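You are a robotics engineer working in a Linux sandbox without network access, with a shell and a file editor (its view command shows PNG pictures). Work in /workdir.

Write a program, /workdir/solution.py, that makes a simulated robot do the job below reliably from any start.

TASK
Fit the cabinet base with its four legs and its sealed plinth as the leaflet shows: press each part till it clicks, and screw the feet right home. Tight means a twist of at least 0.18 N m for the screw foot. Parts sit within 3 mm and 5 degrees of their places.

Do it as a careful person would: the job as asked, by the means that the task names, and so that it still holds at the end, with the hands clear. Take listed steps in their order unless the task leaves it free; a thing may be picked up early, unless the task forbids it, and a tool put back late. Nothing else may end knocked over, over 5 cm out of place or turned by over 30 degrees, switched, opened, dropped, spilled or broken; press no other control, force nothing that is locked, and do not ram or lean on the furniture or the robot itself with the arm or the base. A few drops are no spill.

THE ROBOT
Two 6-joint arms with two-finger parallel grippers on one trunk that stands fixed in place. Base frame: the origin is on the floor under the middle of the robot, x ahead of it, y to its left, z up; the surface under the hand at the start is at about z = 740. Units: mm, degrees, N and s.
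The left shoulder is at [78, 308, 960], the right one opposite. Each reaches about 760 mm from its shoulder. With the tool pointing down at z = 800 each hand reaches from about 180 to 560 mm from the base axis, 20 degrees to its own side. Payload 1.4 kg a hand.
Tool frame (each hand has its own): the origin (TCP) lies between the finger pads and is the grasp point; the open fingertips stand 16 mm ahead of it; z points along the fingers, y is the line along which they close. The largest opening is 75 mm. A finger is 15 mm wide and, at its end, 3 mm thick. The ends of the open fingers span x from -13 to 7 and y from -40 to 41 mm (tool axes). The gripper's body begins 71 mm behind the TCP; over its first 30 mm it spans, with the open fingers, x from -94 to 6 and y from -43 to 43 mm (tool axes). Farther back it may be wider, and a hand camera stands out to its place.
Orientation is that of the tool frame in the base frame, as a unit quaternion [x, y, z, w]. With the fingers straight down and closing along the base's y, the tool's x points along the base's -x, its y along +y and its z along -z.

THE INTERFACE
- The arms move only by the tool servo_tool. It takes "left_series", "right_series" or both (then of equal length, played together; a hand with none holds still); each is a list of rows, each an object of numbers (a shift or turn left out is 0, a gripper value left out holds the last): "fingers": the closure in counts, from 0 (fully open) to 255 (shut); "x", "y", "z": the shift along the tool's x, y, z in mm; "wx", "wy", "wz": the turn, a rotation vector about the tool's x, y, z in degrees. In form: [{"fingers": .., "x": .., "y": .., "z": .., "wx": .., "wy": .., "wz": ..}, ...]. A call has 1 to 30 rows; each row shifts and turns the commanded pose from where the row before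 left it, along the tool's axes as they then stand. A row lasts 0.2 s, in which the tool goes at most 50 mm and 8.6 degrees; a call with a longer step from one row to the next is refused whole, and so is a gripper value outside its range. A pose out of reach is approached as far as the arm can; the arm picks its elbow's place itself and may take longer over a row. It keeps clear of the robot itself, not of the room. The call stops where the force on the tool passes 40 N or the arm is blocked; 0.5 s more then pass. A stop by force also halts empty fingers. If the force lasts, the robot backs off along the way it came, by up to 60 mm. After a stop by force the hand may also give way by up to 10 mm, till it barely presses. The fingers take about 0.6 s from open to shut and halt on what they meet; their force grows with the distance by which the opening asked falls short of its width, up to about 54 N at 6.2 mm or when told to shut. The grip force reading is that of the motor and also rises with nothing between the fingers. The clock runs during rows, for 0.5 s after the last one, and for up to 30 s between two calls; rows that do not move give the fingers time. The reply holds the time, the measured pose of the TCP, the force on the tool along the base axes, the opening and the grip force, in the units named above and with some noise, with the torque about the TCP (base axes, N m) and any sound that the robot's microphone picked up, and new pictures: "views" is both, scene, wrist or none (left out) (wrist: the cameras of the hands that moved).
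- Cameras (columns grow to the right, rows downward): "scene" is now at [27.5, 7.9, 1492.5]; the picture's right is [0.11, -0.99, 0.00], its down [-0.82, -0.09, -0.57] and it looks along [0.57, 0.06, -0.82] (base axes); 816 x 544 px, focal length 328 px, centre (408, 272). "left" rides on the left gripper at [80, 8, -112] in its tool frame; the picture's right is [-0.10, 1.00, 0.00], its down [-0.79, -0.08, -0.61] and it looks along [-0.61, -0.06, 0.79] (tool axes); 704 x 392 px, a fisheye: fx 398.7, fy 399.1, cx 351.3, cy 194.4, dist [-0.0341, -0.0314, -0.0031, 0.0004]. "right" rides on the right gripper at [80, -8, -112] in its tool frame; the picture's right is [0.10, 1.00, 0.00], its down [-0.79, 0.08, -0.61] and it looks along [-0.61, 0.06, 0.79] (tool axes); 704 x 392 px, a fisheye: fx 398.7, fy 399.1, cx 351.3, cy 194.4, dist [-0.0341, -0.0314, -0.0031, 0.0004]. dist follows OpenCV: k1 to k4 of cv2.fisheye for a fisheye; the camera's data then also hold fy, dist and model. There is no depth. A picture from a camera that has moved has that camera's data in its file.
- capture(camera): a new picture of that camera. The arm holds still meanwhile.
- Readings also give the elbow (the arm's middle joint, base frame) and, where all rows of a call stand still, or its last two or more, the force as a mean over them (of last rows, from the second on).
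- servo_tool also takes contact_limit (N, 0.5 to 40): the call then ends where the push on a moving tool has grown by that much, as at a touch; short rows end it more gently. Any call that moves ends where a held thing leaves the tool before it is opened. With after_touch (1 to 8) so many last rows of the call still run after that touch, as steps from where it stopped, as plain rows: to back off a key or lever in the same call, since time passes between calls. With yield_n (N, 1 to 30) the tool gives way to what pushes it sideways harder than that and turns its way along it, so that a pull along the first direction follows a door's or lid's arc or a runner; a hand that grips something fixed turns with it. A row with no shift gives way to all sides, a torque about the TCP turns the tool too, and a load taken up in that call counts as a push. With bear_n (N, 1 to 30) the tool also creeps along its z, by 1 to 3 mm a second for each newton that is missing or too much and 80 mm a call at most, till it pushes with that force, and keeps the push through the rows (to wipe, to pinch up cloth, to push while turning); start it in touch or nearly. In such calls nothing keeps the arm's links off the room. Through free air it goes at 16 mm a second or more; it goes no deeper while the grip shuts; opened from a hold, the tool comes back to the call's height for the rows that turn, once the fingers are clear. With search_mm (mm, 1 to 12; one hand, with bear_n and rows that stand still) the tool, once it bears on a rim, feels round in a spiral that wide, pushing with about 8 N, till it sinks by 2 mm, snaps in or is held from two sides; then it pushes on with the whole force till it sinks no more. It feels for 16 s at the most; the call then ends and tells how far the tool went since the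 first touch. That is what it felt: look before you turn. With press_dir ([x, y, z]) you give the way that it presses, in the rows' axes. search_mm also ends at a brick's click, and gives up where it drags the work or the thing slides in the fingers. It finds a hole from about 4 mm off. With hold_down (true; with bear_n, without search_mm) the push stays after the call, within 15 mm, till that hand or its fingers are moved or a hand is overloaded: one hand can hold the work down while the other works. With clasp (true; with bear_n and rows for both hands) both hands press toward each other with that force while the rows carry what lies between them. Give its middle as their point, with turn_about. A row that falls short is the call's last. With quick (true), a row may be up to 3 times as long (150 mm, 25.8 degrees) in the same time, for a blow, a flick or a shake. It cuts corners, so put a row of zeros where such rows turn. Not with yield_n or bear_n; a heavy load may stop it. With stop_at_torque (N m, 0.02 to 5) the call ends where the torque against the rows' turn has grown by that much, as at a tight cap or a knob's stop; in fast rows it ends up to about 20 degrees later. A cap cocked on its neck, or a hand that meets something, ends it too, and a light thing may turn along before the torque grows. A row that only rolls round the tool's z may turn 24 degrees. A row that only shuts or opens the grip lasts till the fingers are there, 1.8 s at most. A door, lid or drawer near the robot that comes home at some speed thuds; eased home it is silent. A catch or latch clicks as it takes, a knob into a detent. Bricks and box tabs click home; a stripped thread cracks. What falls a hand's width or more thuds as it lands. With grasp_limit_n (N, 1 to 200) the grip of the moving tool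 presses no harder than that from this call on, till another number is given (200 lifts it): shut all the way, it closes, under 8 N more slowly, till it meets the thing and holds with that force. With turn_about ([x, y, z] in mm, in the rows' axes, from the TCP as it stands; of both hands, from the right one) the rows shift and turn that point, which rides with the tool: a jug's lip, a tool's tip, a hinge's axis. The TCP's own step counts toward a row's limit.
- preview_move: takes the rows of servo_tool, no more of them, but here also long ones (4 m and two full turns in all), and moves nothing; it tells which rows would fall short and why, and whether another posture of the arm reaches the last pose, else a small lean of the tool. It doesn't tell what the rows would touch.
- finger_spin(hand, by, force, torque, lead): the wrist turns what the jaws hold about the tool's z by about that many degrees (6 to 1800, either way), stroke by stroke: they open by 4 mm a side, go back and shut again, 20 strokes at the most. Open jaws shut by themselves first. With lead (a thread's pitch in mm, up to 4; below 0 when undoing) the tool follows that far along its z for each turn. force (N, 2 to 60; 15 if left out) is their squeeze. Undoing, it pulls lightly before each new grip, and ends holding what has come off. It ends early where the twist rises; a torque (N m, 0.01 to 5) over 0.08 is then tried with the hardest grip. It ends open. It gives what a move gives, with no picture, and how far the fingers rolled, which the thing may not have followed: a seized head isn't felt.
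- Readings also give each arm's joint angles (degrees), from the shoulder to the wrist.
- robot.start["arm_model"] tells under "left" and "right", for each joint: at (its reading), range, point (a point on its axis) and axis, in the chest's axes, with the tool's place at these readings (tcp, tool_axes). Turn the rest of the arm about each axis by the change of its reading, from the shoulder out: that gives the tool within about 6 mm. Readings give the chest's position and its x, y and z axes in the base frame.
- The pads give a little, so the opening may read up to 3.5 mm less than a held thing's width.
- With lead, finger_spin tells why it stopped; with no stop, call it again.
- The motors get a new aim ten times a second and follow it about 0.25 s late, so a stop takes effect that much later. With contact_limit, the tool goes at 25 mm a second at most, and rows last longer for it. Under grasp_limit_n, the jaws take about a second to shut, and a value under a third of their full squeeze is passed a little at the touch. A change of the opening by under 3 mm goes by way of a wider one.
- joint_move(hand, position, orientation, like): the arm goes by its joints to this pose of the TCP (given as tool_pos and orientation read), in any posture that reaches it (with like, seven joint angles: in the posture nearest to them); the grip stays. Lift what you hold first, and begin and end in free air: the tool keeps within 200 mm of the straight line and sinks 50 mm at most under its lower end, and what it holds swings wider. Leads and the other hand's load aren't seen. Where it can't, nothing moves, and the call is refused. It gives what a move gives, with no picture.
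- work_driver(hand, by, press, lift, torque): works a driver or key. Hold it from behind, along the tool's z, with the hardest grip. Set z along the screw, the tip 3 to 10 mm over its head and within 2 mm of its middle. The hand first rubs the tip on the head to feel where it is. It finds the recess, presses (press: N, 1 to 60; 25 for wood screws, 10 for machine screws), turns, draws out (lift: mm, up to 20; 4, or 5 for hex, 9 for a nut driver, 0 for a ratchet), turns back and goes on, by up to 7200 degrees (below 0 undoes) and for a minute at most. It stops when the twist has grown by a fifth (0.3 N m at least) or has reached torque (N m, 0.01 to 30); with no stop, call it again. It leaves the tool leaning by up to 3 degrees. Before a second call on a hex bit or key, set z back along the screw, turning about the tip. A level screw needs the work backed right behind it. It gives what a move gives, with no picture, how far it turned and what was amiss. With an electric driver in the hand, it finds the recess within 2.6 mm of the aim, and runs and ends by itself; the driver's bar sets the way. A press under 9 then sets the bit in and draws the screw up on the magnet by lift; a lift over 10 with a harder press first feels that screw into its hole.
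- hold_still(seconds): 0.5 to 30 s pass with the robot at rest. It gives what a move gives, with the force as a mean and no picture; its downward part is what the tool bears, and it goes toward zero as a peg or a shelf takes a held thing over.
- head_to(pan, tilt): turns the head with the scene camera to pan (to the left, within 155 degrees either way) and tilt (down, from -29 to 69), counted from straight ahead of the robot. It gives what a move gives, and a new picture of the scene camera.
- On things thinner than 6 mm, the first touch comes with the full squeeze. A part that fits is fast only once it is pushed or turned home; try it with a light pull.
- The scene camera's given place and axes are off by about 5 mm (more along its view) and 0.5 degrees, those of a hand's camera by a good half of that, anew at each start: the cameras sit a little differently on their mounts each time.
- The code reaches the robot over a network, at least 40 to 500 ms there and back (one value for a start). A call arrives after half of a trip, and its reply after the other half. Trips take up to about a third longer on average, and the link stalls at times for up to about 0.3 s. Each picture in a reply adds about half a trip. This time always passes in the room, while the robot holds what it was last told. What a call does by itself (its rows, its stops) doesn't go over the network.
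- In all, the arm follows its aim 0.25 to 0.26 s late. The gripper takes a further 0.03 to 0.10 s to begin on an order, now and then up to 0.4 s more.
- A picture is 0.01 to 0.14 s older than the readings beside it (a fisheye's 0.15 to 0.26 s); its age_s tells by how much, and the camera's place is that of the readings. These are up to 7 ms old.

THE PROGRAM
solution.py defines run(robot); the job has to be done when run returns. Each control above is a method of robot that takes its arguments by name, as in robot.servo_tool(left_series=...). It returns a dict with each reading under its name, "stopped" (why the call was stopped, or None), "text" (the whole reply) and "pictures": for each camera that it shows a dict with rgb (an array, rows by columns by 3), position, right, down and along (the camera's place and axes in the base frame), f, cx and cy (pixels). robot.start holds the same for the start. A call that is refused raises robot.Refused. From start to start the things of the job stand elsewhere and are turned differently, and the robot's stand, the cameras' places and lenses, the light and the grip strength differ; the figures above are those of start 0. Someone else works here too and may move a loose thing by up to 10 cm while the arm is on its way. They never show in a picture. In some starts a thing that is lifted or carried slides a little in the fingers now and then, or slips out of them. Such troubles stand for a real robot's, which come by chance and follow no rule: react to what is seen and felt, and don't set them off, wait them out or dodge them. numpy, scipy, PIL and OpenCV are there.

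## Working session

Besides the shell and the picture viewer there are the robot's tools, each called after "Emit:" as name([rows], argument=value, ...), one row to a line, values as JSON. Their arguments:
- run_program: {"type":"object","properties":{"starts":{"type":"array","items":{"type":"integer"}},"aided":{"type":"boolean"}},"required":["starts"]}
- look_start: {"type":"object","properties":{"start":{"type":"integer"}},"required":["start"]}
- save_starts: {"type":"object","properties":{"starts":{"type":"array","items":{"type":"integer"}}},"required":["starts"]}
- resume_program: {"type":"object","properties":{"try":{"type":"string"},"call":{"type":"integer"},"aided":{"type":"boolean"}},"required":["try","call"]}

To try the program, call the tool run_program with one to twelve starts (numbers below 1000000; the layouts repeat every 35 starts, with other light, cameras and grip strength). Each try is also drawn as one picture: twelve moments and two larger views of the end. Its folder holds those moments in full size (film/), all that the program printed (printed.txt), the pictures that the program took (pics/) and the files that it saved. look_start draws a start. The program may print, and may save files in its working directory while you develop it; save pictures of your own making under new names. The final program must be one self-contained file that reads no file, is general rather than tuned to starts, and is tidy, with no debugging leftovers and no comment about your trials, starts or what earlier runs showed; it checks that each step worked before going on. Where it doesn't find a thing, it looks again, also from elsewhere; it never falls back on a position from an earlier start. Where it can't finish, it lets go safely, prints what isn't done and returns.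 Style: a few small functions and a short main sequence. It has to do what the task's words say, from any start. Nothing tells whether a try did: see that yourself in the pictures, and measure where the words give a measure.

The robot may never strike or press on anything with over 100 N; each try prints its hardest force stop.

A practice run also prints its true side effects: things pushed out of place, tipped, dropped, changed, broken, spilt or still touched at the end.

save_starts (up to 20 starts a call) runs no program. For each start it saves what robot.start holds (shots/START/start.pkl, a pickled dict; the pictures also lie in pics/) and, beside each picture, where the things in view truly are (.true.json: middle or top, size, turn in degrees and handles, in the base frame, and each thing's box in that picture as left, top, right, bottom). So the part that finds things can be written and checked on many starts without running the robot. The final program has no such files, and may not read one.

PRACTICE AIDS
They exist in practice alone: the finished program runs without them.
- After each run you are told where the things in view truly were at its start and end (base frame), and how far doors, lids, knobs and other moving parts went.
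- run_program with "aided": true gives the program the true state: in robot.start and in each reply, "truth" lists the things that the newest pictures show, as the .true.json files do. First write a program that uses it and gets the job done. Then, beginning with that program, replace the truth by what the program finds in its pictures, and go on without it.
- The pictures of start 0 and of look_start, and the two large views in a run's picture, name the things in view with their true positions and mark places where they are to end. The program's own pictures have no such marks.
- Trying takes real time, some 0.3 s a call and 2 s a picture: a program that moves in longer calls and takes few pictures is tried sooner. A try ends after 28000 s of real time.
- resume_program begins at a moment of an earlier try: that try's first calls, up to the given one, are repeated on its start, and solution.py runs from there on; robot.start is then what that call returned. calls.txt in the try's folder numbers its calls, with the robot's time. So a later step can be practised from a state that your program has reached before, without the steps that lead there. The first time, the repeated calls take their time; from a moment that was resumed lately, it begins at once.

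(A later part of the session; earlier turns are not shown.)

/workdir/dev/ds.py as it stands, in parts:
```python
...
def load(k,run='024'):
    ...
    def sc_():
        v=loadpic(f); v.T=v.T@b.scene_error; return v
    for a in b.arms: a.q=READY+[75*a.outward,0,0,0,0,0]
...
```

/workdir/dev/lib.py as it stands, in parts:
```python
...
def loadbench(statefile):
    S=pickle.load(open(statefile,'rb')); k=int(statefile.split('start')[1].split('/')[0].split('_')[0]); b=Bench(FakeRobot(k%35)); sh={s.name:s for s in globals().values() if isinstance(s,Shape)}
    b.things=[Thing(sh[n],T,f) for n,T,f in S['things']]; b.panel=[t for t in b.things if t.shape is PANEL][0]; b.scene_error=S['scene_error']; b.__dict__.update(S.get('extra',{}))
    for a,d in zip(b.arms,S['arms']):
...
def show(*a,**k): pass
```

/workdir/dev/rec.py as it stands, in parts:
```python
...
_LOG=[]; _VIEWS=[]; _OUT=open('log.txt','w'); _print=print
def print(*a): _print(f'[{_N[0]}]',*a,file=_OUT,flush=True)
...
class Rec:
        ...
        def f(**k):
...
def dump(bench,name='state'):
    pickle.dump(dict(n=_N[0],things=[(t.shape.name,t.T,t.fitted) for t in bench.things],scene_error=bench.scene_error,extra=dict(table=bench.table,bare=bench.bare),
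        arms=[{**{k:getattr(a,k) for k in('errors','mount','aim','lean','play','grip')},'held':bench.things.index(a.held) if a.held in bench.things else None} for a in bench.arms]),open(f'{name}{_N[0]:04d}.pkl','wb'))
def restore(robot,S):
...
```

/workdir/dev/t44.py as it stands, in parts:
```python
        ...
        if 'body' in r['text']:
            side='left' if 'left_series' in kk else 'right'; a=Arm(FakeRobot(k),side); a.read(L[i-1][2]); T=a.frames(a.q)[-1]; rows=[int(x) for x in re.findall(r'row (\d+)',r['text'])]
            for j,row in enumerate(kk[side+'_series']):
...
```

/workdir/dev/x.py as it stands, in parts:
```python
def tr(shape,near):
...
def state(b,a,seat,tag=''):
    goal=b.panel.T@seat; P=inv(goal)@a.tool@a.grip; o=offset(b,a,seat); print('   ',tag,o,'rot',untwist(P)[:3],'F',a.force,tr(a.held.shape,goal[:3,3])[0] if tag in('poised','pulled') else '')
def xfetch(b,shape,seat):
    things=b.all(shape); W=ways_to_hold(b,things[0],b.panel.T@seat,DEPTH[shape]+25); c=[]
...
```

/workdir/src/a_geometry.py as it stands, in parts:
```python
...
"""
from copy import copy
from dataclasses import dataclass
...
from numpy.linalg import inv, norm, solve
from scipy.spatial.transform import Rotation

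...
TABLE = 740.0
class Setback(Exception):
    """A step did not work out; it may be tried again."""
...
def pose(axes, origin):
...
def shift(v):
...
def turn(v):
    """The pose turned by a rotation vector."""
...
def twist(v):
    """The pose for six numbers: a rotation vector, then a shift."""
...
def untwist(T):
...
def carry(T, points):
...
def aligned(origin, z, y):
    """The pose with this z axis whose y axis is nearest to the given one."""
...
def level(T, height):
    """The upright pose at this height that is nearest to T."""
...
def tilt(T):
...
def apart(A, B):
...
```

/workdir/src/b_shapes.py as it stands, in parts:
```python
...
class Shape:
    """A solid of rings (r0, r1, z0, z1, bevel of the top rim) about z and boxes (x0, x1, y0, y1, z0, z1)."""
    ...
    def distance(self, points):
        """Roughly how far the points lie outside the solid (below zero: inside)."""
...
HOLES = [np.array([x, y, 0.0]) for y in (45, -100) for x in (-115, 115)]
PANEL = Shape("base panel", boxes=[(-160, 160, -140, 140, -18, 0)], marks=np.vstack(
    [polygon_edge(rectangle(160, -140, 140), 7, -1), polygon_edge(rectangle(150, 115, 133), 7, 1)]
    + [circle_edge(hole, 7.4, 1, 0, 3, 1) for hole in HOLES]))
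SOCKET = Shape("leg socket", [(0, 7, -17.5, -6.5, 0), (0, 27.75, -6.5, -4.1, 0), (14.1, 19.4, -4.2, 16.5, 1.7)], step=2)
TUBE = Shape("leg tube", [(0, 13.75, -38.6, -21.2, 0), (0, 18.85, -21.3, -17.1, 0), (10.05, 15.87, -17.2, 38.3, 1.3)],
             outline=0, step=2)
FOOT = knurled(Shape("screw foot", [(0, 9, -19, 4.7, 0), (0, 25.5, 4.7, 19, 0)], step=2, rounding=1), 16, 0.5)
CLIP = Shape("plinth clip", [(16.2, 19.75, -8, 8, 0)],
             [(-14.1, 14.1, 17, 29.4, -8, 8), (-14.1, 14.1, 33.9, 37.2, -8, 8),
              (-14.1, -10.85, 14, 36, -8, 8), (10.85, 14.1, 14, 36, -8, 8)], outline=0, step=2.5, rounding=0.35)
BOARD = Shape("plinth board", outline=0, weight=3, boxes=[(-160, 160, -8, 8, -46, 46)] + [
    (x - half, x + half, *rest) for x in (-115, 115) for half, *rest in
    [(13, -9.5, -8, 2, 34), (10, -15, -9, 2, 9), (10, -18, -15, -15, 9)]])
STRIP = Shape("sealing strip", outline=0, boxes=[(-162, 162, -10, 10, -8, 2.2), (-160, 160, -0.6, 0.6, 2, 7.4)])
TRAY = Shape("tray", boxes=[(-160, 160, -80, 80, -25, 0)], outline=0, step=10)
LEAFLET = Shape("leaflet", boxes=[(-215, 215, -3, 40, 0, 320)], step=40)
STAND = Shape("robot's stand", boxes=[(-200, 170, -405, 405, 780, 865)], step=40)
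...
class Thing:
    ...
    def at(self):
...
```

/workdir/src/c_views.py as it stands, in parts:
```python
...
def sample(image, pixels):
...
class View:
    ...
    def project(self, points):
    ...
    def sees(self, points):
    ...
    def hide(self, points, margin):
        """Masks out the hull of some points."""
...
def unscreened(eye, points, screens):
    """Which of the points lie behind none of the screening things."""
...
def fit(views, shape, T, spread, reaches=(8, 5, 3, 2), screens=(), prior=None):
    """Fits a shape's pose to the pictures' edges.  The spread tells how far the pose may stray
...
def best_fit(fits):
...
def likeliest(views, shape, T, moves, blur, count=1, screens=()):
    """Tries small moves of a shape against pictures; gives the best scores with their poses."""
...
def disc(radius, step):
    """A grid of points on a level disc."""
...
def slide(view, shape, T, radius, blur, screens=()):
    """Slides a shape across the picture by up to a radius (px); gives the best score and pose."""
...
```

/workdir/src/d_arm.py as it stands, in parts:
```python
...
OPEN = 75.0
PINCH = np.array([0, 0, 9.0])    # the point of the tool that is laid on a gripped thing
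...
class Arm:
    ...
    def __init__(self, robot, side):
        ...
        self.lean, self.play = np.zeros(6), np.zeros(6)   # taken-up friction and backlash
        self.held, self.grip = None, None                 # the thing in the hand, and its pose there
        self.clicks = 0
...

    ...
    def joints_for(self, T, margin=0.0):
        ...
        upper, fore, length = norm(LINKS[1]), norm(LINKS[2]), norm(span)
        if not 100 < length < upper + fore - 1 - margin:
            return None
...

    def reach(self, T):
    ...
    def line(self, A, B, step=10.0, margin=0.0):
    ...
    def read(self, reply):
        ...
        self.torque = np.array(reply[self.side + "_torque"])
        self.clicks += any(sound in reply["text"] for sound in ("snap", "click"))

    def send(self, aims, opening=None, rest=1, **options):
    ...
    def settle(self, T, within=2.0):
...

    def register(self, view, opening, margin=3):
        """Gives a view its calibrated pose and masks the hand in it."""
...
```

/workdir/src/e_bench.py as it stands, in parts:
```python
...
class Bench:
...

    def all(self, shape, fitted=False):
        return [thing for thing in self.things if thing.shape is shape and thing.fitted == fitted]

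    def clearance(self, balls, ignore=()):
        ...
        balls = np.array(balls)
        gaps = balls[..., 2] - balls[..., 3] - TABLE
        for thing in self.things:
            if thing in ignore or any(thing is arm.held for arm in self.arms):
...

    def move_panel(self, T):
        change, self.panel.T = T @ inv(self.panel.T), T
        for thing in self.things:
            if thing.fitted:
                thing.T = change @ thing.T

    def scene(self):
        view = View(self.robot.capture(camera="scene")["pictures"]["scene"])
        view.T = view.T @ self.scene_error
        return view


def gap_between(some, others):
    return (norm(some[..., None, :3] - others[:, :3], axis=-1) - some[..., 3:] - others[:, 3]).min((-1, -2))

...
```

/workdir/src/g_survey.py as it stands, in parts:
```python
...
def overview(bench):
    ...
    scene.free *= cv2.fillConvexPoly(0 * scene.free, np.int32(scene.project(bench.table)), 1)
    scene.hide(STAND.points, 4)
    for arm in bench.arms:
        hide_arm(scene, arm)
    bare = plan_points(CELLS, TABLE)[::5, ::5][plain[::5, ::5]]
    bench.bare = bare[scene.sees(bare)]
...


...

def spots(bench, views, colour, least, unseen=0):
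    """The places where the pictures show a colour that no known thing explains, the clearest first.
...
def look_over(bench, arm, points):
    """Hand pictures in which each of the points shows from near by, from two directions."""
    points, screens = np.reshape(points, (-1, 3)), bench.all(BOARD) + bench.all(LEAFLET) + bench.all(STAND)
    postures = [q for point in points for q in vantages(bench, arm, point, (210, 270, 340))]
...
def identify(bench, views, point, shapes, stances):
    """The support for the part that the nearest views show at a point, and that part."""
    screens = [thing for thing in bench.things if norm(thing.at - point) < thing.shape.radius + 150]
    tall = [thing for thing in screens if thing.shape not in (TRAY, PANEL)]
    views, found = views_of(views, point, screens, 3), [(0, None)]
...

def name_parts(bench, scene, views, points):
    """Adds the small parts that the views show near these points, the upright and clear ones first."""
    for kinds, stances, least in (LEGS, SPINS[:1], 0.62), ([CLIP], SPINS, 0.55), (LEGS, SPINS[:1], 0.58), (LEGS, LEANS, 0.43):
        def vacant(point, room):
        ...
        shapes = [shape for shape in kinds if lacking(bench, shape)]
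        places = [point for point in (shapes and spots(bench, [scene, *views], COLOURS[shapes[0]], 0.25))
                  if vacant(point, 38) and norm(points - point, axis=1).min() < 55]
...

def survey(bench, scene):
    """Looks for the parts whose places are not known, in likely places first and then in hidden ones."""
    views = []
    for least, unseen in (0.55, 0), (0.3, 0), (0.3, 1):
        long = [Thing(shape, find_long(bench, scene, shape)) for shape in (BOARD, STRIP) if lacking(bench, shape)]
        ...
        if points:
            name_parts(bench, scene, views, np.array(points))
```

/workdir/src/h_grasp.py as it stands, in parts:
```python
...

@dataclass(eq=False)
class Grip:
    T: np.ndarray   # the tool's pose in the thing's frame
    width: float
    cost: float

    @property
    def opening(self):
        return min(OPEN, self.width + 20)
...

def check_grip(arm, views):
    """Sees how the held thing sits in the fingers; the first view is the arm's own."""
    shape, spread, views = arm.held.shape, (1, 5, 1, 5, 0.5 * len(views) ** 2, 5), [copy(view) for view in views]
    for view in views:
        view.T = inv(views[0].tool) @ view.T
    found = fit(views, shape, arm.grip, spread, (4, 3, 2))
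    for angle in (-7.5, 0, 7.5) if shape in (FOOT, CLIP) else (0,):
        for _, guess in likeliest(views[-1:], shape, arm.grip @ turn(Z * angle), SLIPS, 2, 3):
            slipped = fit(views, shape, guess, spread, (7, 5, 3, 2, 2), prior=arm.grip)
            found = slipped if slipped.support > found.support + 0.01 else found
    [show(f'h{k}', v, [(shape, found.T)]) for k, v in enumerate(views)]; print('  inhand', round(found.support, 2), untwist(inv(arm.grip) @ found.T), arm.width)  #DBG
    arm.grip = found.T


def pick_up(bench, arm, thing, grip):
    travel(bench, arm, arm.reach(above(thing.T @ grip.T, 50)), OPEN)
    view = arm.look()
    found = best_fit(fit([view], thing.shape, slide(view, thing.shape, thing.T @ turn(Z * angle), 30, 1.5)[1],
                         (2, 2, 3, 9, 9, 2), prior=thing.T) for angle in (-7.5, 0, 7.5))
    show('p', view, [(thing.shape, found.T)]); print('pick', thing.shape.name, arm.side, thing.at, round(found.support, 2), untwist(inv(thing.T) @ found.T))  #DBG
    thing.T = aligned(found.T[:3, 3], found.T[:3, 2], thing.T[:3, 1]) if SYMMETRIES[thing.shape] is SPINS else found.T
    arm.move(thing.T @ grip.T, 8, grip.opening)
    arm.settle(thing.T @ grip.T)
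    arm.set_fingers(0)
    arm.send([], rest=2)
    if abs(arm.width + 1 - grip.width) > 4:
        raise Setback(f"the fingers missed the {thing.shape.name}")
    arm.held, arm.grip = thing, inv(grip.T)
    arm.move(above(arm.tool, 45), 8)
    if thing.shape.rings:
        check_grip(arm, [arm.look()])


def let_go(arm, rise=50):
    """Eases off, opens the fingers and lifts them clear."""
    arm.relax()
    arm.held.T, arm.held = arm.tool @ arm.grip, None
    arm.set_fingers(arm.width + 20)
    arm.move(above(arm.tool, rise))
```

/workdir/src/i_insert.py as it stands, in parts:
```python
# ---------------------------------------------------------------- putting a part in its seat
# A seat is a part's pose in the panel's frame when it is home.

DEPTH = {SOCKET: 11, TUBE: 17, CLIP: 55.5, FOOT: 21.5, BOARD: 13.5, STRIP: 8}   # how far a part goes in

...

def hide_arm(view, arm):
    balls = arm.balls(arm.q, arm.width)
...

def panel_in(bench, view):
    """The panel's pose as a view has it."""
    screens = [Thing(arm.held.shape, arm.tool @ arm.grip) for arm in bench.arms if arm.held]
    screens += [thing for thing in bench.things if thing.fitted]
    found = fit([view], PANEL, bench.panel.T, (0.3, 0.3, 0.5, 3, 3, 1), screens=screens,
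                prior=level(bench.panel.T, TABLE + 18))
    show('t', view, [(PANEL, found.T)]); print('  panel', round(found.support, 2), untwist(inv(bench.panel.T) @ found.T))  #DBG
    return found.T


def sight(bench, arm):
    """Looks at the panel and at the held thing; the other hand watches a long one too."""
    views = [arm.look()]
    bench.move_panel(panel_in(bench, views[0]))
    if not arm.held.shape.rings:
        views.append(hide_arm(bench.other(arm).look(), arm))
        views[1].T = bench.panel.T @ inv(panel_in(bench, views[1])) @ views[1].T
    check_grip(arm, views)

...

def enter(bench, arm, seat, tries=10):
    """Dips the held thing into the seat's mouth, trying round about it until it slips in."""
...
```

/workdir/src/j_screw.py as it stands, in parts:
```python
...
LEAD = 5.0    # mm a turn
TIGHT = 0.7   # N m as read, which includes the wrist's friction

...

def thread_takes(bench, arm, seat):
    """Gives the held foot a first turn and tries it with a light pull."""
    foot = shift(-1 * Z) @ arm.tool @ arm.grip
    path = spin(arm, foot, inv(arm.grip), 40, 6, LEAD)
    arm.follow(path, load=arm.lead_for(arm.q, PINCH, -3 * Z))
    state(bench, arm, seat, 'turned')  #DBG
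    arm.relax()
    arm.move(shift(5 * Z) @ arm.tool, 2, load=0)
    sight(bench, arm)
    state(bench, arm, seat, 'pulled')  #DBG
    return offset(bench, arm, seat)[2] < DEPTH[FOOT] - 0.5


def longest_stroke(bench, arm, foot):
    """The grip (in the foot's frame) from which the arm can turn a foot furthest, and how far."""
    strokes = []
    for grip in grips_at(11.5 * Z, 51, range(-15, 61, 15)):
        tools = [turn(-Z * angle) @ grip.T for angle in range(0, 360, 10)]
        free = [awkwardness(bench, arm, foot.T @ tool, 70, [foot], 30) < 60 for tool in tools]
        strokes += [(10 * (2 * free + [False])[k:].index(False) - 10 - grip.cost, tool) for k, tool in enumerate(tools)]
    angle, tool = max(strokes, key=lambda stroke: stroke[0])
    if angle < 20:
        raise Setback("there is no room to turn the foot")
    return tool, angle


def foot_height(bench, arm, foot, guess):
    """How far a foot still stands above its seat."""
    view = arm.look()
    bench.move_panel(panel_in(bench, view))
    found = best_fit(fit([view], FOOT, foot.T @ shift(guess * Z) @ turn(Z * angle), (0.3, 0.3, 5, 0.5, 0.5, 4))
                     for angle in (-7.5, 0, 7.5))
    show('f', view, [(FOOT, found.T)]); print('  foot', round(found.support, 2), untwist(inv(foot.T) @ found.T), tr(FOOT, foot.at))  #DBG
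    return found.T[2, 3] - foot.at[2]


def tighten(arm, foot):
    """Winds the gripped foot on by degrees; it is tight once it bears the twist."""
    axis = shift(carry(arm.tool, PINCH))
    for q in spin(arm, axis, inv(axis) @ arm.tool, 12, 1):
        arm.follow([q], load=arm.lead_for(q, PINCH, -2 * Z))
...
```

```bash
cd /workdir/dev; sed -i "s/a.read(L\[i-1\]\[2\])/a.read([x[2] for x in L[:i] if x[0]=='servo_tool'][-1])/" t44.py; python3 t44.py
```

```text
3 right 14 [15, 15] [ 15. -58.  56.  61.  16. -67.] [ 204. -255.  951.] stand 55.0 axis [ 120. -185. 1017.    0.] base [ 123. -276.  975.    0.]
3 right 15 [15, 15] [ 14. -60.  57.  60.  17. -66.] [ 202. -256.  946.] stand 50.0 axis [ 118. -185. 1013.    0.] base [ 120. -275.  970.    0.]
3 right 16 [15, 15] [ 13. -62.  59.  60.  17. -66.] [ 200. -256.  943.] stand 47.0 axis [ 118. -185. 1011.    0.] base [ 118. -275.  966.    0.]
22 right 17 [18, 18] [ 19. -54.  53.  59.  17.  17.] [ 167. -202.  958.] stand 62.0 axis [ 132. -168. 1020.    0.] base [  39. -255. 1023.   27.]
22 right 18 [18, 18] [ 19. -55.  55.  59.  16.  17.] [ 165. -203.  955.] stand 59.0 axis [ 129. -169. 1016.    0.] base [  36. -256. 1018.   27.]
22 right 19 [18, 18] [ 19. -57.  55.  59.  16.  17.] [ 164. -203.  952.] stand 57.0 axis [ 127. -170. 1013.    0.] base [  34. -257. 1014.   27.]
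24 left 16 [17, 17] [-29. -36.  49.  51. -27.  -0.] [178. 152. 957.] stand 60.0 axis [151. 117. 957.   0.] base [  90.  261. 1019.   27.]
24 left 17 [17, 17] [-28. -37.  50.  51. -27.   1.] [176. 154. 953.] stand 57.0 axis [149. 120. 953.   0.] base [  89.  265. 1013.   27.]
24 left 18 [17, 17] [-28. -37.  50.  51. -27.   1.] [176. 154. 953.] stand 57.0 axis [149. 120. 953.   0.] base [  89.  265. 1013.   27.]
24 right 10 [11, 11] [ 40. -60.  56.  60.   0. -59.] [ 194. -235.  955.] stand 56.0 axis [  93. -174. 1005.    0.] base [ 116. -267.  976.    0.]
24 right 11 [11, 11] [ 39. -62.  57.  62.   1. -55.] [ 187. -238.  952.] stand 54.0 axis [  91. -173. 1007.    0.] base [ 107. -266.  974.    0.]
24 right 12 [11, 11] [ 38. -64.  57.  63.   2. -52.] [ 180. -242.  949.] stand 52.0 axis [  90. -174. 1009.    0.] base [  99. -266.  972.    0.]
```

```bash
cd /workdir && cp -r src /tmp/src_bak1 && python3 - <<'EOF'
def sub(p,*pairs):
    s=open(p).read()
    for a,b in pairs:
        assert a in s,(p,a)
        s=s.replace(a,b)
    open(p,'w').write(s)
sub('src/b_shapes.py',('''

@dataclass(eq=False)
class Thing:
    shape: Shape
    T: np.ndarray
    fitted: bool = False
''','''BODY = Shape("robot's body", step=40, boxes=[(-70, 70, -70, 70, 865, 1500)] + [
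    (-20, 130, y - 70, y + 70, 865, 1040) for y in (-300, 300)])


@dataclass(eq=False)
class Thing:
    shape: Shape
    T: np.ndarray
    seat: np.ndarray = None   # once it has been put in: the pose in the panel's frame at which it is home
    home: bool = False
'''))
sub('src/e_bench.py',('''    def all(self, shape, fitted=False):
        return [thing for thing in self.things if thing.shape is shape and thing.fitted == fitted]
''','''    def all(self, *shapes):
        return [thing for thing in self.things if thing.shape in shapes]

    def around(self, thing):
        """The other things that may hide some of this one."""
        return [other for other in self.things
                if other is not thing and apart(other.T, thing.T) < other.shape.radius + thing.shape.radius + 100]

    def lose(self, thing):
        self.things.remove(thing)
        return Setback(f"the {thing.shape.name} is not where it was")
'''),('''        gaps = balls[..., 2] - balls[..., 3] - TABLE
''','''        gaps = np.minimum(balls[..., 2] - TABLE, BODY.distance(balls[..., :3])) - balls[..., 3]
'''),('''        change, self.panel.T = T @ inv(self.panel.T), T
        for thing in self.things:
            if thing.fitted:''','''        change = T @ inv(self.panel.T)
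        for thing in self.things:
            if thing.seat is not None:'''),
('''        view.T = view.T @ self.scene_error
        return view
''','''        view.T = view.T @ self.scene_error
        for arm in self.arms:
            arm.hide_in(view)
        view.hide(STAND.points, 4)
        return view
'''))
sub('src/d_arm.py',('upper + fore - 1 - margin','upper + fore - 1 - 2.5 * margin'),
('''        self.clicks += any(sound in reply["text"] for sound in ("snap", "click"))
''','''        self.clicks += any(sound in reply["text"] for sound in ("snap", "click")) - ("pop" in reply["text"])
'''),
('''    def register(self''','''    def hide_in(self, view):
        """Masks this arm in another camera's view."""
        balls = self.balls(self.q, self.width)
        corners = balls[:, None, :3] + balls[:, None, 3:] * np.vstack([np.eye(3), -np.eye(3)])
        for piece in (corners[:-20], corners[-20:-7], corners[-7:]):
            view.hide(piece.reshape(-1, 3), 3)
        return view

    def register(self'''))
sub('src/g_survey.py',('''    scene.hide(STAND.points, 4)
    for arm in bench.arms:
        hide_arm(scene, arm)
''',''),('bench.all(BOARD) + bench.all(LEAFLET) + bench.all(STAND)','bench.all(BOARD, LEAFLET, STAND, TUBE)'),
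('least, unseen=0):','least, unseen=0.3):'),('COLOURS[shapes[0]], 0.25)','COLOURS[shapes[0]], 0.33)'),
('def name_parts(bench, scene, views, points):','def name_parts(bench, scene, views, points, enough):'),('LEANS, 0.43)','LEANS, enough)'),
('for least, unseen in (0.55, 0), (0.3, 0), (0.3, 1):','for least, unseen, enough in (0.55, 0.3, 0.57), (0.36, 0.3, 0.47), (0.33, 1, 0.42):'),
('np.array(points))\n','np.array(points), enough)\n'),
('''    screens = [thing for thing in bench.things if norm(thing.at - point) < thing.shape.radius + 150]
''','''    screens = bench.around(Thing(TUBE, shift(point)))
'''),
('def survey(bench, scene):','def survey(bench):'),('''    views = []
    for least''','''    scene, views = overview(bench), []
    for least'''))
s=open('src/g_survey.py').read()+'''

def take_stock(bench):
    """Checks that the panel and the loose parts are where they were, and finds those that are not."""
    scene = bench.scene()
    seen = find_panel(scene)
    if seen is not None and norm(carry(seen, HOLES) - carry(bench.panel.T, HOLES), axis=1).max() > 12:
        print('panel moved', untwist(inv(bench.panel.T) @ seen))  #DBG
        bench.move_panel(level(seen, TABLE + 18))
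    for thing in bench.all(*COLOURS):
        points = carry(thing.T, 0.7 * thing.shape.points)
        shown = sample(COLOURS[thing.shape](bench, scene), scene.project(points)).mean()
        if thing.seat is None and scene.sees(points).all() and shown < 0.2:
            if unscreened(scene.T[:3, 3], points, bench.around(thing)).mean() > 0.6:
                print('gone', thing.shape.name, thing.at, shown)  #DBG
                bench.lose(thing)
    if any(lacking(bench, shape) for shape in WANTED):
        survey(bench)
'''
open('src/g_survey.py','w').write(s)

s=open('src/h_grasp.py').read(); a=s.index('def check_grip')
s=s[:a]+'''def check_grip(arm, views):
    """Sees how the held thing sits in the fingers; the first view is the arm's own."""
    shape, views = arm.held.shape, [copy(view) for view in views]
    spread = 1, 5, 1 + 3 * (shape is CLIP and arm.width < 45), 5, 0.5 * len(views) ** 2, 5
    for view in views:
        view.T = inv(views[0].tool) @ view.T
    found = fit(views, shape, arm.grip, spread, (4, 3, 2))
    for angle in (-7.5, 0, 7.5) if shape in (FOOT, CLIP) else (0,):
        for _, guess in likeliest(views, shape, arm.grip @ turn(Z * angle), SLIPS, 2, 3):
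            slipped = fit(views, shape, guess, spread, (7, 5, 3, 2, 2), prior=arm.grip)
            found = slipped if slipped.support > found.support + 0.01 else found
    [show(f'h{k}', v, [(shape, found.T)]) for k, v in enumerate(views)]; print('  inhand', round(found.support, 2), untwist(inv(arm.grip) @ found.T), arm.width)  #DBG
    if found.support < 0.25:
        raise Setback(f"the {shape.name} has moved in the fingers")
    arm.grip = found.T


def approach(bench, arm, T):
    """Takes the open hand to above a pose, with the other arm out of the way."""
    park(bench, bench.other(arm))
    travel(bench, arm, arm.reach(above(T, 50)), OPEN)


def look_again(bench, arm, thing):
    """Sees from close by exactly where a loose thing is."""
    view, shape, screens = arm.look(), thing.shape, bench.around(thing)
    poses = [slide(view, shape, thing.T @ turn(Z * angle), 30, 1.5, screens)[1] for angle in (-7.5, 0, 7.5) if shape.rings]
    spread = (3, 3, 3, 6, 6, 1.5) if shape in LEGS else (0.3, 0.3, 3 if shape.rings else 0.5, 4, 4, 1)
    found = best_fit(fit([view], shape, T, spread, screens=screens, prior=thing.T) for T in [thing.T, *poses])
    show('p', view, [(shape, found.T)]); print('pick', shape.name, arm.side, thing.at, round(tilt(thing.T)), round(found.support, 2), untwist(inv(thing.T) @ found.T))  #DBG
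    if found.support < 0.33:
        raise bench.lose(thing)
    thing.T = aligned(found.T[:3, 3], found.T[:3, 2], thing.T[:3, 1]) if shape in LEGS else found.T


def take_hold(bench, arm, thing, grip):
    arm.move(thing.T @ grip.T, 8, grip.opening)
    arm.settle(thing.T @ grip.T)
    if apart(arm.tool, thing.T @ grip.T) > 5:
        raise bench.lose(thing)
    arm.set_fingers(0)
    arm.send([], rest=2)
    print('  grip', arm.width, untwist(inv(thing.T @ grip.T) @ arm.tool))  #DBG
    if abs(arm.width + 1 - grip.width) > 4:
        raise bench.lose(thing)
    arm.held, arm.grip, arm.span = thing, inv(grip.T), arm.width


def pick_up(bench, arm, thing, grip):
    approach(bench, arm, thing.T @ grip.T)
    look_again(bench, arm, thing)
    take_hold(bench, arm, thing, grip)
    arm.move(above(arm.tool, 45), 8)
    if thing.shape.rings:
        check_grip(arm, [arm.look()])


def withdraw(arm, rise=50):
    """Lifts the hand, or draws it back where it cannot reach any higher."""
    paths = (arm.line(arm.tool, above(arm.tool @ shift(-back * Z), rise - back)) for back in (0, rise / 2, rise))
    arm.follow(next(filter(None, paths), []))


def let_go(arm):
    """Eases off, opens the fingers and lifts them clear."""
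    arm.relax()
    if arm.held:
        arm.held.T, arm.held = arm.tool @ arm.grip, None
    arm.set_fingers(arm.width + 20)
    withdraw(arm)


# ---------------------------------------------------------------- changing the grip

RESTS = {SOCKET: (27, 113), TUBE: (0, 93), FOOT: (52,)}   # the tilts at which parts lie still


def resting_places(bench, thing):
    """Some random poses in which a thing would rest on a free part of the bench."""
    shape, bare = thing.shape, KDTree(bench.bare[:, :2])
    supports = [None] * 8 + bench.all(PANEL) + bench.all(TRAY) * (not shape.rings)
    for support in CHANCE.choice(supports, 3000):
        spot = carry(support.T, CHANCE.uniform(-1, 1, 3) * [60, 30, 0]) if support else CHANCE.choice(bench.bare)
        T = standing(shape, turn(Z * CHANCE.uniform(0, 360)) @ turn(Y * CHANCE.choice(RESTS.get(shape, [0]))), spot)
        points = carry(T, shape.points[::10])
        if support or bare.query((points[:, None] + disc(25, 25))[..., :2])[0].max() < 12:
            if bench.clearance(np.c_[points, 0 * points[:, 0]], [thing, support]) > -1 and not any(
                    (other.shape.distance(carry(inv(other.T), points)) < 25).any()
                    for other in bench.things if other not in (thing, support)):
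                yield T


def set_down(bench, arm, T):
    """Leaves the held thing at rest in a pose."""
    travel(bench, arm, arm.reach(above(T @ inv(arm.grip), 40)))
    arm.hop(shift(4 * Z) @ T @ inv(arm.grip))
    arm.move(shift(-5 * Z) @ arm.tool, 1.5, load=0)
    thing = arm.held
    let_go(arm)
    thing.T, thing.seat = T, None


def cheapest(first, second):
    """The least cost of a hold that two sets of ways have in common, and that hold."""
    return min(((first[hold][0] + second[hold][0], hold) for hold in first if hold in second),
               key=lambda way: way[0], default=(np.inf, None))


def regrip(bench, thing, now, wanted):
    """Puts a thing down so that it comes nearer to being held in one of the wanted ways."""
    onward, hold = dict(wanted), None
    for k, T in zip(range(150), resting_places(bench, thing)):
        ways = ways_to_hold(bench, thing, T)
        rest = 100 + cheapest(ways, onward)[0]
        for hold, (cost, same) in ways.items():
            if cost + rest < onward.get(hold, [np.inf])[0]:
                onward[hold] = cost + rest, same
        cost, hold = cheapest(now, onward)
        if cost < 200 + 6 * k:
            break
    if hold is None:
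        raise Setback(f"there is no way to bring the {thing.shape.name} to its place")
    print('regrip', k, round(cost), hold[0].side, round(180 - tilt(hold[1].T)), hold[1].width, onward[hold][1][:3, 3], round(tilt(onward[hold][1])))  #DBG
    thing.T = now[hold][1]
    pick_up(bench, hold[0], thing, hold[1])
    set_down(bench, hold[0], onward[hold][1])
'''
s=s.replace('''            if bench.clearance(np.c_[points, 0 * points[:, 0]], [thing, support]) > -1 and not any(
                    (other.shape.distance(carry(inv(other.T), points)) < 25).any()
                    for other in bench.things if other not in (thing, support)):
''','''            if all(other.shape.distance(carry(inv(other.T), points)).min() > 25
                   for other in bench.things if other not in (thing, support)):
''')
open('src/h_grasp.py','w').write(s)
sub('src/a_geometry.py',('from scipy.spatial.transform','from scipy.spatial import KDTree\nfrom scipy.spatial.transform'))
sub('src/d_arm.py',("self.held, self.grip = None, None                 # the thing in the hand, and its pose there","self.held, self.grip, self.span = None, None, 0   # the thing in the hand, its pose there, its width"))

s=open('src/i_insert.py').read()
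a=s.index('def hide_arm'); b=s.index('def sight')
s=s[:a]+'''def panel_in(bench, view):
    """The panel's pose as a view has it; once the plinth board is home, that has the last word."""
    T, held = bench.panel.T, [Thing(arm.held.shape, arm.tool @ arm.grip) for arm in bench.arms if arm.held]
    for thing in bench.all(PANEL) + [board for board in bench.all(BOARD) if board.home]:
        screens = held + [other for other in bench.things if other.home and other is not thing]
        spread, prior = (1, 1, 0.5, 2, 2, 1), T @ thing.seat
        if thing is bench.panel:
            spread, prior = (0.3, 0.3, 0.5, 3, 3, 1), level(T, TABLE + 18)
        found = fit([view], thing.shape, T @ thing.seat, spread, screens=screens, prior=prior)
        show('t' + thing.shape.name[0], view, [(thing.shape, found.T)]); print('  ' + thing.shape.name[-5:], round(found.support, 2), untwist(inv(T @ thing.seat) @ found.T))  #DBG
        if found.support > 0.35:
            T = found.T @ inv(thing.seat)
    if T is bench.panel.T:
        raise Setback("the panel is not where it was")
    return T


'''+s[b:]
s=s.replace('hide_arm(bench.other(arm).look(), arm)','arm.hide_in(bench.other(arm).look())').replace('hide_arm(view, arm)','arm.hide_in(view)')
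a=s.index('def enter')
s=s[:a]+'''def enter(bench, arm, seat):
    """Dips the held thing into the seat's mouth, trying round about it until it slips in."""
    shape, depth, clicks = arm.held.shape, DEPTH[arm.held.shape], arm.clicks
    for k in range(12):
        poised = shift((depth + 4) * Z + carry(turn(Z * 137.5 * k), np.sqrt(max(k - 1, 0)) * X)) @ seat
        for _ in range(5):
            arm.hop(bench.panel.T @ poised @ inv(arm.grip))
            if misfit(bench, arm, poised) < 1.2:
                sight(bench, arm)
            state(bench, arm, poised, 'poised')  #DBG
            if misfit(bench, arm, poised) < 0.9:
                break
        arm.move(shift(-(9 + offset(bench, arm, poised)[2]) * Z) @ arm.tool, 1.5, load=0)
        state(bench, arm, seat, f'dip {k}')  #DBG
        arm.send([arm.aim + arm.lead_for(arm.q, carry(arm.grip, shape.bottom * Z), -(7 if shape is STRIP else 3) * Z)])
        state(bench, arm, seat, f'bear {k}')  #DBG
        miss = offset(bench, arm, seat)
        if thread_takes(bench, arm, seat) if shape is FOOT else arm.clicks > clicks or miss[2] < depth - 4 and norm(miss[:2]) < 4:
            return
        arm.relax()
    raise Setback(f"the {shape.name} does not go in")


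def push(bench, arm, seat, force):
    """Bears down on the held thing with a force, following it down."""
    height = max(offset(bench, arm, seat)[2] - 3, 0)
    q = arm.reach(shift(height * Z) @ bench.panel.T @ seat @ inv(arm.grip))
    arm.send([q + arm.lead_for(q, carry(arm.grip, arm.held.shape.bottom * Z), -force * Z)] * 2)
    state(bench, arm, seat, f'push {force}')  #DBG


def press_home(bench, arm, seat, clicks):
    """Presses harder and harder until there are more than so many clicks, or the thing is at its stop."""
    if offset(bench, arm, seat)[2] > 12:
        arm.move(shift(5 * Z) @ bench.panel.T @ seat @ inv(arm.grip), 5, load=0)
    for force in range(4, 13 if arm.held.shape in (CLIP, BOARD) else 29, 4):
        if arm.clicks <= clicks:
            push(bench, arm, seat, force)
    return arm.clicks > clicks


def inspect(bench, arm, thing):
    """Looks at a thing in its seat; gives the twist that leads from home to where it is."""
    view, shape, screens = arm.look(), thing.shape, bench.around(thing)
    bench.move_panel(panel_in(bench, view))
    home = bench.panel.T @ thing.seat
    heights = [shift(up * Z) for up in np.arange(-1, DEPTH[shape] + 2)]
    angles = {FOOT: (-7.5, 0, 7.5), CLIP: range(-180, 180, 6)}.get(shape, [0])
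    poses = [guess for angle in angles for guess in likeliest([view], shape, home @ turn(Z * angle), heights, 2, 1, screens)]
    spread = (0.3, 0.3, 5, 0.5, 0.5, 4) if shape.rings else (1, 1, 0.5, 1, 1, 3)
    found = best_fit(fit([view], shape, T, spread, (5, 3, 2), screens) for _, T in sorted(poses, key=lambda guess: guess[0])[-3:])
    show('f', view, [(shape, found.T)]); print('  inspect', shape.name, round(found.support, 2), untwist(inv(home) @ found.T), tr(shape, home[:3, 3]))  #DBG
    if found.support < 0.33:
        raise bench.lose(thing)
    thing.T = found.T
    return untwist(inv(home) @ found.T)
'''
s=s.replace('''# A seat is a part's pose in the panel's frame when it is home.

''','''
PLINTH = [93.3 * Y]
SEATS = {shape: [shift(place + height * Z) for place in places] for shape, height, places in (   # in the leaflet's order
    (SOCKET, 6.5, HOLES), (TUBE, 45, HOLES), (CLIP, 36, HOLES[:2]), (FOOT, 82, HOLES), (BOARD, 46, PLINTH), (STRIP, 91, PLINTH))}
''')
open('src/i_insert.py','w').write(s)

s=open('src/j_screw.py').read(); a=s.index('def thread_takes')
s=s[:a].replace("TIGHT = 0.7   # N m as read, which includes the wrist's friction","TIGHT = 0.45  # N m as read beyond the wrist's friction, which leaves a margin over the 0.18 asked for")+'''def thread_takes(bench, arm, seat):
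    """Gives the held foot a first turn and tries it with a light pull."""
    foot, clicks = shift(-1 * Z) @ arm.tool @ arm.grip, arm.clicks
    arm.follow(spin(arm, foot, inv(arm.grip), 40, 6, LEAD), load=arm.lead_for(arm.q, PINCH, -3 * Z))
    state(bench, arm, seat, 'turned')  #DBG
    arm.relax()
    started = inv(bench.panel.T) @ arm.tool @ arm.grip
    arm.move(shift(5 * Z) @ arm.tool, 2, load=0)
    if arm.clicks < clicks:   # the pull has drawn the tube out of its socket's catch
        if not press_home(bench, arm, started, arm.clicks):
            min(bench.all(TUBE), key=lambda tube: apart(tube.T, foot)).home = False
        return True
    sight(bench, arm)
    state(bench, arm, seat, 'pulled')  #DBG
    return offset(bench, arm, seat)[2] < DEPTH[FOOT] - 0.5


def longest_stroke(bench, foot):
    """The arm and the grip (in the seat's frame) that can turn a foot furthest, and how far."""
    strokes, home = [], bench.panel.T @ foot.seat
    for arm, grip in product(bench.arms, grips_at(11.5 * Z, 51, range(-15, 61, 15))):
        tools = [turn(-Z * angle) @ grip.T for angle in range(0, 360, 10)]
        free = [awkwardness(bench, arm, home @ tool, 70, [foot], 30) < 70 for tool in tools]
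        strokes += [(arm, tool, 10 * (2 * free + [False])[k:].index(False) - 10 - grip.cost) for k, tool in enumerate(tools)]
    arm, tool, angle = max(strokes, key=lambda stroke: stroke[2])
    if angle < 20:
        raise Setback("there is no room to turn a foot")
    return arm, tool, angle


def wind(arm, path, free):
    """Turns the gripped foot along a path of single degrees, briskly while it is known to run free
    and then feeling its way; gives the angle turned and whether the foot bears the twist."""
    turned, twists = 0, []
    while turned < len(path) - 1:
        rise = twists[-1] - np.clip(min(twists), 0.03, 0.15) if twists else 1
        if twists and rise > TIGHT:
            return turned, True
        goal = min(max(free, turned + (1 if rise > 0.3 else 4 if rise > 0.08 else 12)), len(path) - 1)
        stopped = arm.follow(path[goal:turned:-8][::-1], load=arm.lead_for(path[goal], PINCH, -2 * Z), stop_at_torque=0.6)
        if stopped:
            goal = int(np.argmin(norm(np.array(path) - arm.q, axis=1)))
        turned, free = max(goal, turned + 1), 0
        twists.append(arm.torque[2])
        print('    wind', turned, arm.torque[2], (arm.aim - arm.q)[5].round(1), arm.force)  #DBG
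    return turned, False


def screw_home(bench, foot):
    """Screws a started foot in, stroke by stroke, until it is down and tight."""
    arm, tool, stroke = longest_stroke(bench, foot)
    print('stroke', arm.side, stroke, tilt(tool))  #DBG
    park(bench, bench.other(arm))
    travel(bench, arm, arm.reach(shift((DEPTH[FOOT] + 28) * Z) @ bench.panel.T @ foot.seat @ tool), 70)
    for _ in range(int(2000 / stroke) + 2):
        height = inspect(bench, arm, foot)[5] + 1
        start = shift(height * Z) @ bench.panel.T @ foot.seat
        arm.settle(start @ tool)
        arm.set_fingers(0)
        turned, tight = wind(arm, [arm.q] + spin(arm, start, tool, stroke, 1, LEAD), int((height - 2) * 360 / LEAD))
        arm.relax()
        arm.set_fingers(70)
        if tight:
            withdraw(arm)
            foot.home = inspect(bench, arm, foot)[5] < 2.5
            if foot.home:
                return
        else:
            arm.follow(spin(arm, start @ twist([0, 0, -turned, 0, 0, -turned * LEAD / 360]), tool, -turned, 8))
    raise Setback("a foot does not get tight")
'''
open('src/j_screw.py','w').write(s+'\n\n')
open('src/i_insert.py','a').write('\n\n'); open('src/h_grasp.py','a').write('\n\n'); open('src/g_survey.py','a').write('\n\n')
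open('src/k_main.py','w').write('''# ---------------------------------------------------------------- the job

def set_up(bench):
    """Finds the panel, calibrates on it and notes what the hands have to keep off."""
    bench.things, bench.scene_error = bench.all(STAND), np.eye(4)
    for arm in bench.arms:
        park(bench, arm)
    scene = bench.scene()
    seen = find_panel(scene)
    if seen is None:
        bench.robot.head_to(pan=CHANCE.uniform(-15, 15), tilt=CHANCE.uniform(50, 65))
        raise Setback("the base panel is not to be seen")
    bench.panel = Thing(PANEL, seen, np.eye(4))
    bench.things.append(bench.panel)
    calibrate(bench, scene)
    scene = overview(bench)
    seen = find_panel(scene)
    if seen is None or apart(seen, bench.panel.T) > 8:
        raise Setback("the base panel has been moved")
    find_furnishings(bench, scene)


def choose(bench, shape):
    """Shares the loose parts of a kind out among their seats; gives the next part and its seat,
    each with the ways to hold the part there."""
    things = [thing for thing in bench.all(shape) if thing.seat is None]
    seats = [seat for seat in SEATS[shape] if not any(thing.seat is seat for thing in bench.all(shape))]
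    if not things:
        raise Setback(f"no {shape.name} is to be seen")
    now = [ways_to_hold(bench, thing, thing.T) for thing in things]
    then = [ways_to_hold(bench, things[0], bench.panel.T @ seat, DEPTH[shape] + 25) for seat in seats]
    costs = np.array([[min(cheapest(first, second)[0], 300) for second in then] for first in now])
    order = min(permutations(range(len(seats)), len(things)), key=lambda order: costs[range(len(things)), order].sum())
    pairs = [(i, k) for i, k in enumerate(order) if now[i] and then[k]]
    print('choose', shape.name, costs.round().tolist(), [len(w) for w in now], [len(w) for w in then], order)  #DBG
    if not pairs:
        raise Setback(f"a {shape.name} or its place cannot be reached")
    i, k = min(pairs, key=lambda pair: len(then[pair[1]]))
    return things[i], now[i], seats[k], then[k]


def put_in(bench, shape):
    """Brings a loose part into a seat; gives the arm that holds it there, and how the part is to sit."""
    for _ in range(6):
        thing, now, seat, then = choose(bench, shape)
        hold = cheapest(now, then)[1]
        if hold:
            break
        regrip(bench, thing, now, then)
    else:
        raise Setback(f"no grip was found for a {shape.name}")
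    (arm, grip), thing.T = hold, now[hold][1]
    print('plan', shape.name, arm.side, seat[:2, 3], 'pitch', round(180 - tilt(grip.T)), grip.T[:3, 3], grip.width)  #DBG
    pick_up(bench, arm, thing, grip)
    arm.clicks, place = 0, hover(bench, arm, seat)
    thing.seat = seat
    enter(bench, arm, place)
    return arm, place


def take_again(bench, thing):
    """Grips a part that stands in its seat without being home; gives the arm, and how the part is to sit."""
    ways = ways_to_hold(bench, thing, bench.panel.T @ thing.seat)
    if not ways:
        raise Setback(f"the {thing.shape.name} cannot be reached")
    arm, grip = min(ways, key=lambda hold: ways[hold][0])
    symmetry = inv(bench.panel.T @ thing.seat) @ ways[arm, grip][1]
    approach(bench, arm, thing.T @ symmetry @ grip.T)
    off = inspect(bench, arm, thing) * [0, 0, thing.shape is CLIP, 0, 0, 1]
    thing.T = bench.panel.T @ thing.seat @ twist(off) @ symmetry
    take_hold(bench, arm, thing, grip)
    arm.clicks = 0
    arm.move(shift(off[3:]) @ bench.panel.T @ thing.seat @ symmetry @ grip.T, 3, load=0)
    return arm, thing.seat @ symmetry


def fit_next(bench, shape):
    """Gets one more part of a kind home."""
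    thing = next((thing for thing in bench.all(shape) if thing.seat is not None and not thing.home), None)
    if shape is FOOT:
        if thing is None:
            arm, _ = put_in(bench, shape)
            thing = arm.held
            let_go(arm)
        return screw_home(bench, thing)
    arm, place = take_again(bench, thing) if thing else put_in(bench, shape)
    thing, clicked = arm.held, press_home(bench, arm, place, 0)
    let_go(arm)
    if clicked and arm.clicks > 0:
        thing.T = bench.panel.T @ thing.seat
    else:
        off = inspect(bench, arm, thing)
        if off[5] > 2.5 or shape is CLIP and abs(off[2]) > 1.3:
            raise Setback(f"a {shape.name} is not quite home")
    thing.home = True


def put_aside(bench, arm):
    """Sets the held thing down wherever there is room."""
    hold = arm, Grip(inv(arm.grip), arm.width, 0)
    for T in resting_places(bench, arm.held):
        ways = ways_to_hold(bench, arm.held, T, 50, [hold])
        if ways and ways[hold][0] < 50:
            return set_down(bench, arm, ways[hold][1])
    raise Setback(f"there is no room to put the {arm.held.shape.name} down")


def free_hands(bench):
    """Puts down what the hands still hold, and parks them."""
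    for arm in sorted(bench.arms, key=lambda arm: arm.held is not None):
        arm.send([])
        if arm.held and abs(arm.width - arm.span) < 5:
            arm.relax()
            withdraw(arm)
            put_aside(bench, arm)
        elif arm.held or arm.tool[2, 3] < TABLE + 140:
            if arm.held and arm.held.seat is None:
                bench.lose(arm.held)
            let_go(arm)
        park(bench, arm)


def unfinished(bench):
    return [shape for shape, seats in SEATS.items() if sum(thing.home for thing in bench.all(shape)) < len(seats)]


def work(bench):
    """Goes on with the job from where it stands."""
    if not bench.all(TRAY):
        set_up(bench)
    free_hands(bench)
    while unfinished(bench):
        shape = unfinished(bench)[0]
        if not shape.rings:   # long parts show better now that the small ones have been cleared away
            bench.things = [thing for thing in bench.things if thing.shape is not shape or thing.seat is not None]
        take_stock(bench)
        checkpoint(bench)  #DBG
        fit_next(bench, shape)


def run(robot):
    bench = Bench(robot)
    bench = resume(robot, bench)  #DBG
    for _ in range(MAXSET):
        try:
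            work(bench)
            break
        except (Setback, robot.Refused) as setback:
            print("Setback:", setback)
            print(traceback.format_exc().count('File'), [f.name for f in traceback.extract_tb(setback.__traceback__)])  #DBG
    for _ in range(3):
        with suppress(Setback, robot.Refused):
            free_hands(bench)
            break
    left = ", ".join(shape.name for shape in unfinished(bench))
    print(f"Not done: {left}" if left else "The legs and the plinth are fitted.")
''')
sub('src/a_geometry.py',('from copy import','from contextlib import suppress\nfrom copy import'))
EOF
cd dev; python3 - <<'EOF'
s=open('rec.py').read()
s=s.replace("things=[(t.shape.name,t.T,t.fitted) for t in bench.things]","things=[(t.shape.name,t.T,(t.seat,t.home)) for t in bench.things]")
s=s.replace("b.things=[Thing(sh[n],T,f) for n,T,f in S['things']];","b.things=[mkthing(sh[n],T,f) for n,T,f in S['things']];")
mk='''def mkthing(s,T,f):
    if not isinstance(f,tuple): f=(np.eye(4) if s is PANEL else None,False)
    return Thing(s,T,f[0] if f[0] is None or s is PANEL else min(SEATS[s],key=lambda x:apart(x,f[0])),f[1])
'''
open('rec.py','w').write(s+mk)
s=open('lib.py').read().replace("b.things=[Thing(sh[n],T,f) for","b.things=[mkthing(sh[n],T,f) for"); open('lib.py','w').write(s+mk)
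s=open('ds.py').read().replace("v.T=v.T@b.scene_error; return v","v.T=v.T@b.scene_error; [a.hide_in(v) for a in b.arms]; v.hide(STAND.points,4); return v"); open('ds.py','w').write(s)
s=open('x.py').read(); open('x.py','w').write(s[:s.index('def xfetch')]+'''def checkpoint(b):
    b.arms[0].send([]); dump(b); print('== t',_LOG[-1][2]['t'],'cpu',round(time.process_time()),'home',sum(t.home for t in b.things))
    if _LOG[-1][2]['t']>TMAX or sum(t.home for t in b.things)>=NMAX: raise KeyError('stop')
def resume(robot,b): return restore(robot,STATE) if 'STATE' in globals() else b
MAXSET=8; TMAX=2600; NMAX=99
_run=run
@harness
def run(robot):
    if 'STATE' in globals(): restore(robot,STATE)
    _run(robot)
''')
open('m0.py','w').write('')
EOF
cat > t45.py <<'EOF'
from ds import *
sh={s.name:s for s in list(globals().values()) if isinstance(s,Shape)}
for k in map(int,sys.argv[1:]):
    b,v,C,V=load(k); b.things=[mkthing(sh[n],T,False) for n,T in pickle.load(open(f'/tmp/things{k}.pkl','rb'))]; b.panel=b.all(PANEL)[0]; out=[]; t0=time.time()
    lib.print=lambda *a: a[0]=='regrip' and out.append(f'[R{a[1]} {a[2]} {a[3][0]} p{a[4]} w{a[5]} {a[6][:2].round()} {a[7]}]')
    def pu(b,a,t,g): a.held=t
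    def sd(b,a,T): a.held.T=T; a.held=None
    lib.pick_up=pu; lib.set_down=sd
    for shape in SEATS:
        out.append(shape.name[-5:]+':')
        try:
            for _ in range(12):
                if all(t.home for t in b.all(shape)): break
                t,now,seat,then=choose(b,shape); c,h=cheapest(now,then)
                if not h: regrip(b,t,now,then); continue
                t.seat=seat; t.home=True; t.T=b.panel.T@seat; out.append(f'{h[0].side[0]}{c:.0f}p{180-tilt(h[1].T):.0f}'+(f'w{h[1].width}' if shape is CLIP else ''))
                if shape is FOOT: out[-1]+=f's{longest_stroke(b,t)[2]:.0f}'
        except Setback as e: out.append(f'FAIL {e} {[(t.at.round(),round(tilt(t.T))) for t in b.all(shape) if not t.home]}')
    print(k,round(time.time()-t0),*out,flush=True)
EOF
timeout 560 python3 t45.py 3 4 10 24 28 29 & timeout 560 python3 t45.py 12 19 22 30 31 34; wait
```

```text
12 30 ocket: r26p0 r20p0 l20p0  tube: l22p0 r42p45 r20p0 l20p0  clip: l40p0w39.5 r37p0w57  foot: l32p30s220 r32p30s230 l49p0s242 r39p0s242 board: [R0 175 r p10 w16 [395. -15.] 0] l45p30 strip: l66p30
3 57 ocket: l23p0 [R36 415 l p100 w56 [380. 540.] 113] [R2 202 l p70 w38 [292. -46.] 27] r24p0 r24p0 r70p50  tube: r31p0 r19p0 l21p0 l22p0  clip: r27p0w39.5 l33p0w57  foot: l41p45s242 r21p0s252 l32p0s240 FAIL a screw foot or its place cannot be reached [(array([ 360., -367.,  758.]), 1)] board: r26p0 strip: l47p20
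4 31 ocket: r22p0 r41p20 l43p30 l27p0  tube: r23p0 r32p30 r20p0 l22p0  clip: l60p30w39.5 r31p0w39.5  foot: r32p30s230 l42p45s242 r48p45s118 FAIL a screw foot or its place cannot be reached [(array([396., 212., 758.]), 1)] board: [R3 186 r p20 w16 [ 391. -355.] 0] r51p10 strip: [R8 243 l p0 w20 [399. 151.] 0] r107p10
19 72 ocket: [R37 417 l p140 w56 [383. -26.] 113] [R33 392 r p110 w56 [ 340. -580.] 113] [R10 256 r p70 w38 [ 670. -390.] 27] l25p0 r21p0 r20p0 r73p50  tube: l33p30 r32p30 r20p0 l20p0  clip: l41p0w57 r36p0w39.5  foot: l33p30s220 r41p30s230 r30p0s242 l33p30s240 board: r38p30 strip: l74p10
10 29 ocket: r20p0 l42p10 l23p0  tube: r24p0 r19p0 l21p0 l36p30  clip: r38p0w57 l30p0w39.5  foot: r41p45s230 l32p0s230 r43p30s252 l38p0s242 board: r37p20 strip: l48p20
22 37 ocket: r22p0 r26p0 l28p0 l23p0  tube: r22p0 r19p0 l19p0 [R32 288 l p135 w32 [367. -78.] 93] r69p60  clip: r34p0w57 l49p0w57  foot: l42p45s230 r35p0s252 l31p0s232 r73p60s230 board: r107p20 strip: l62p40
24 33 ocket: r29p0 l32p0 r23p0 l23p0  tube: r20p0 r33p15 l22p0 l33p30  clip: r34p0w39.5 l33p0w39.5  foot: l33p30s232 l38p0s230 r35p30s230 FAIL a screw foot or its place cannot be reached [(array([ 459., -361.,  760.]), 1)] board: r29p0 strip: l47p20
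30 28 ocket: r26p0 r44p30 l50p40 r22p0  tube: r32p15 r19p0 r63p45 l32p30  clip: r41p15w39.5 r50p15w57  foot: r70p0s242 r36p30s230 r46p45s220 [R1 202 l p0 w51 [440. 330.] 52] l51p30s242 board: r49p30 strip: [R0 195 l p10 w20 [418.  29.] 0] r50p0
28 31 ocket: l49p30 r37p30 l32p0 r21p0  tube: l33p30 l53p45 r19p0 r26p15  clip: r62p30w57 l61p0w57  foot: r43p45s100 l44p45s108 l32p0s242 FAIL a screw foot or its place cannot be reached [(array([ 523., -285.,  760.]), 1)] board: r27p10 strip: l60p40
31 36 ocket: r31p0 l34p20 r22p0 l24p0  tube: l25p0 r26p15 l19p0 r20p0  clip: [R6 235 r p30 w39.5 [421.   6.] 0] r65p0w57 l38p0w39.5  foot: r59p60s212 l28p15s230 l20p0s240 r42p0s232 board: [R9 195 r p30 w16 [445.  42.] 0] l57p30 strip: l69p40
29 51 ocket: l44p40 r27p0 r21p0 [R57 528 l p140 w56 [425.  59.] 113] [R4 214 l p80 w56 [416.  33.] 27] l35p20  tube: l26p15 r26p15 l20p0 r20p0  clip: r38p15w39.5 l47p0w57  foot: r44p45s202 l42p45s202 l41p0s232 FAIL a screw foot or its place cannot be reached [(array([ 773., -226.,  757.]), 1)] board: [R5 214 r p20 w16 [428.   2.] 0] l83p40 strip: l84p40
34 40 ocket: r22p0 r31p0 l24p0 l29p10  tube: [R15 290 l p120 w32 [ 390. -116.] 93] r20p0 r53p45 r34p30 l21p0  clip: l65p15w57 r29p0w39.5  foot: r33p30s230 r32p0s252 l34p0s230 l42p45s202 board: r32p10 strip: [R7 241 l p0 w20 [394. 205.] 0] r99p20
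```

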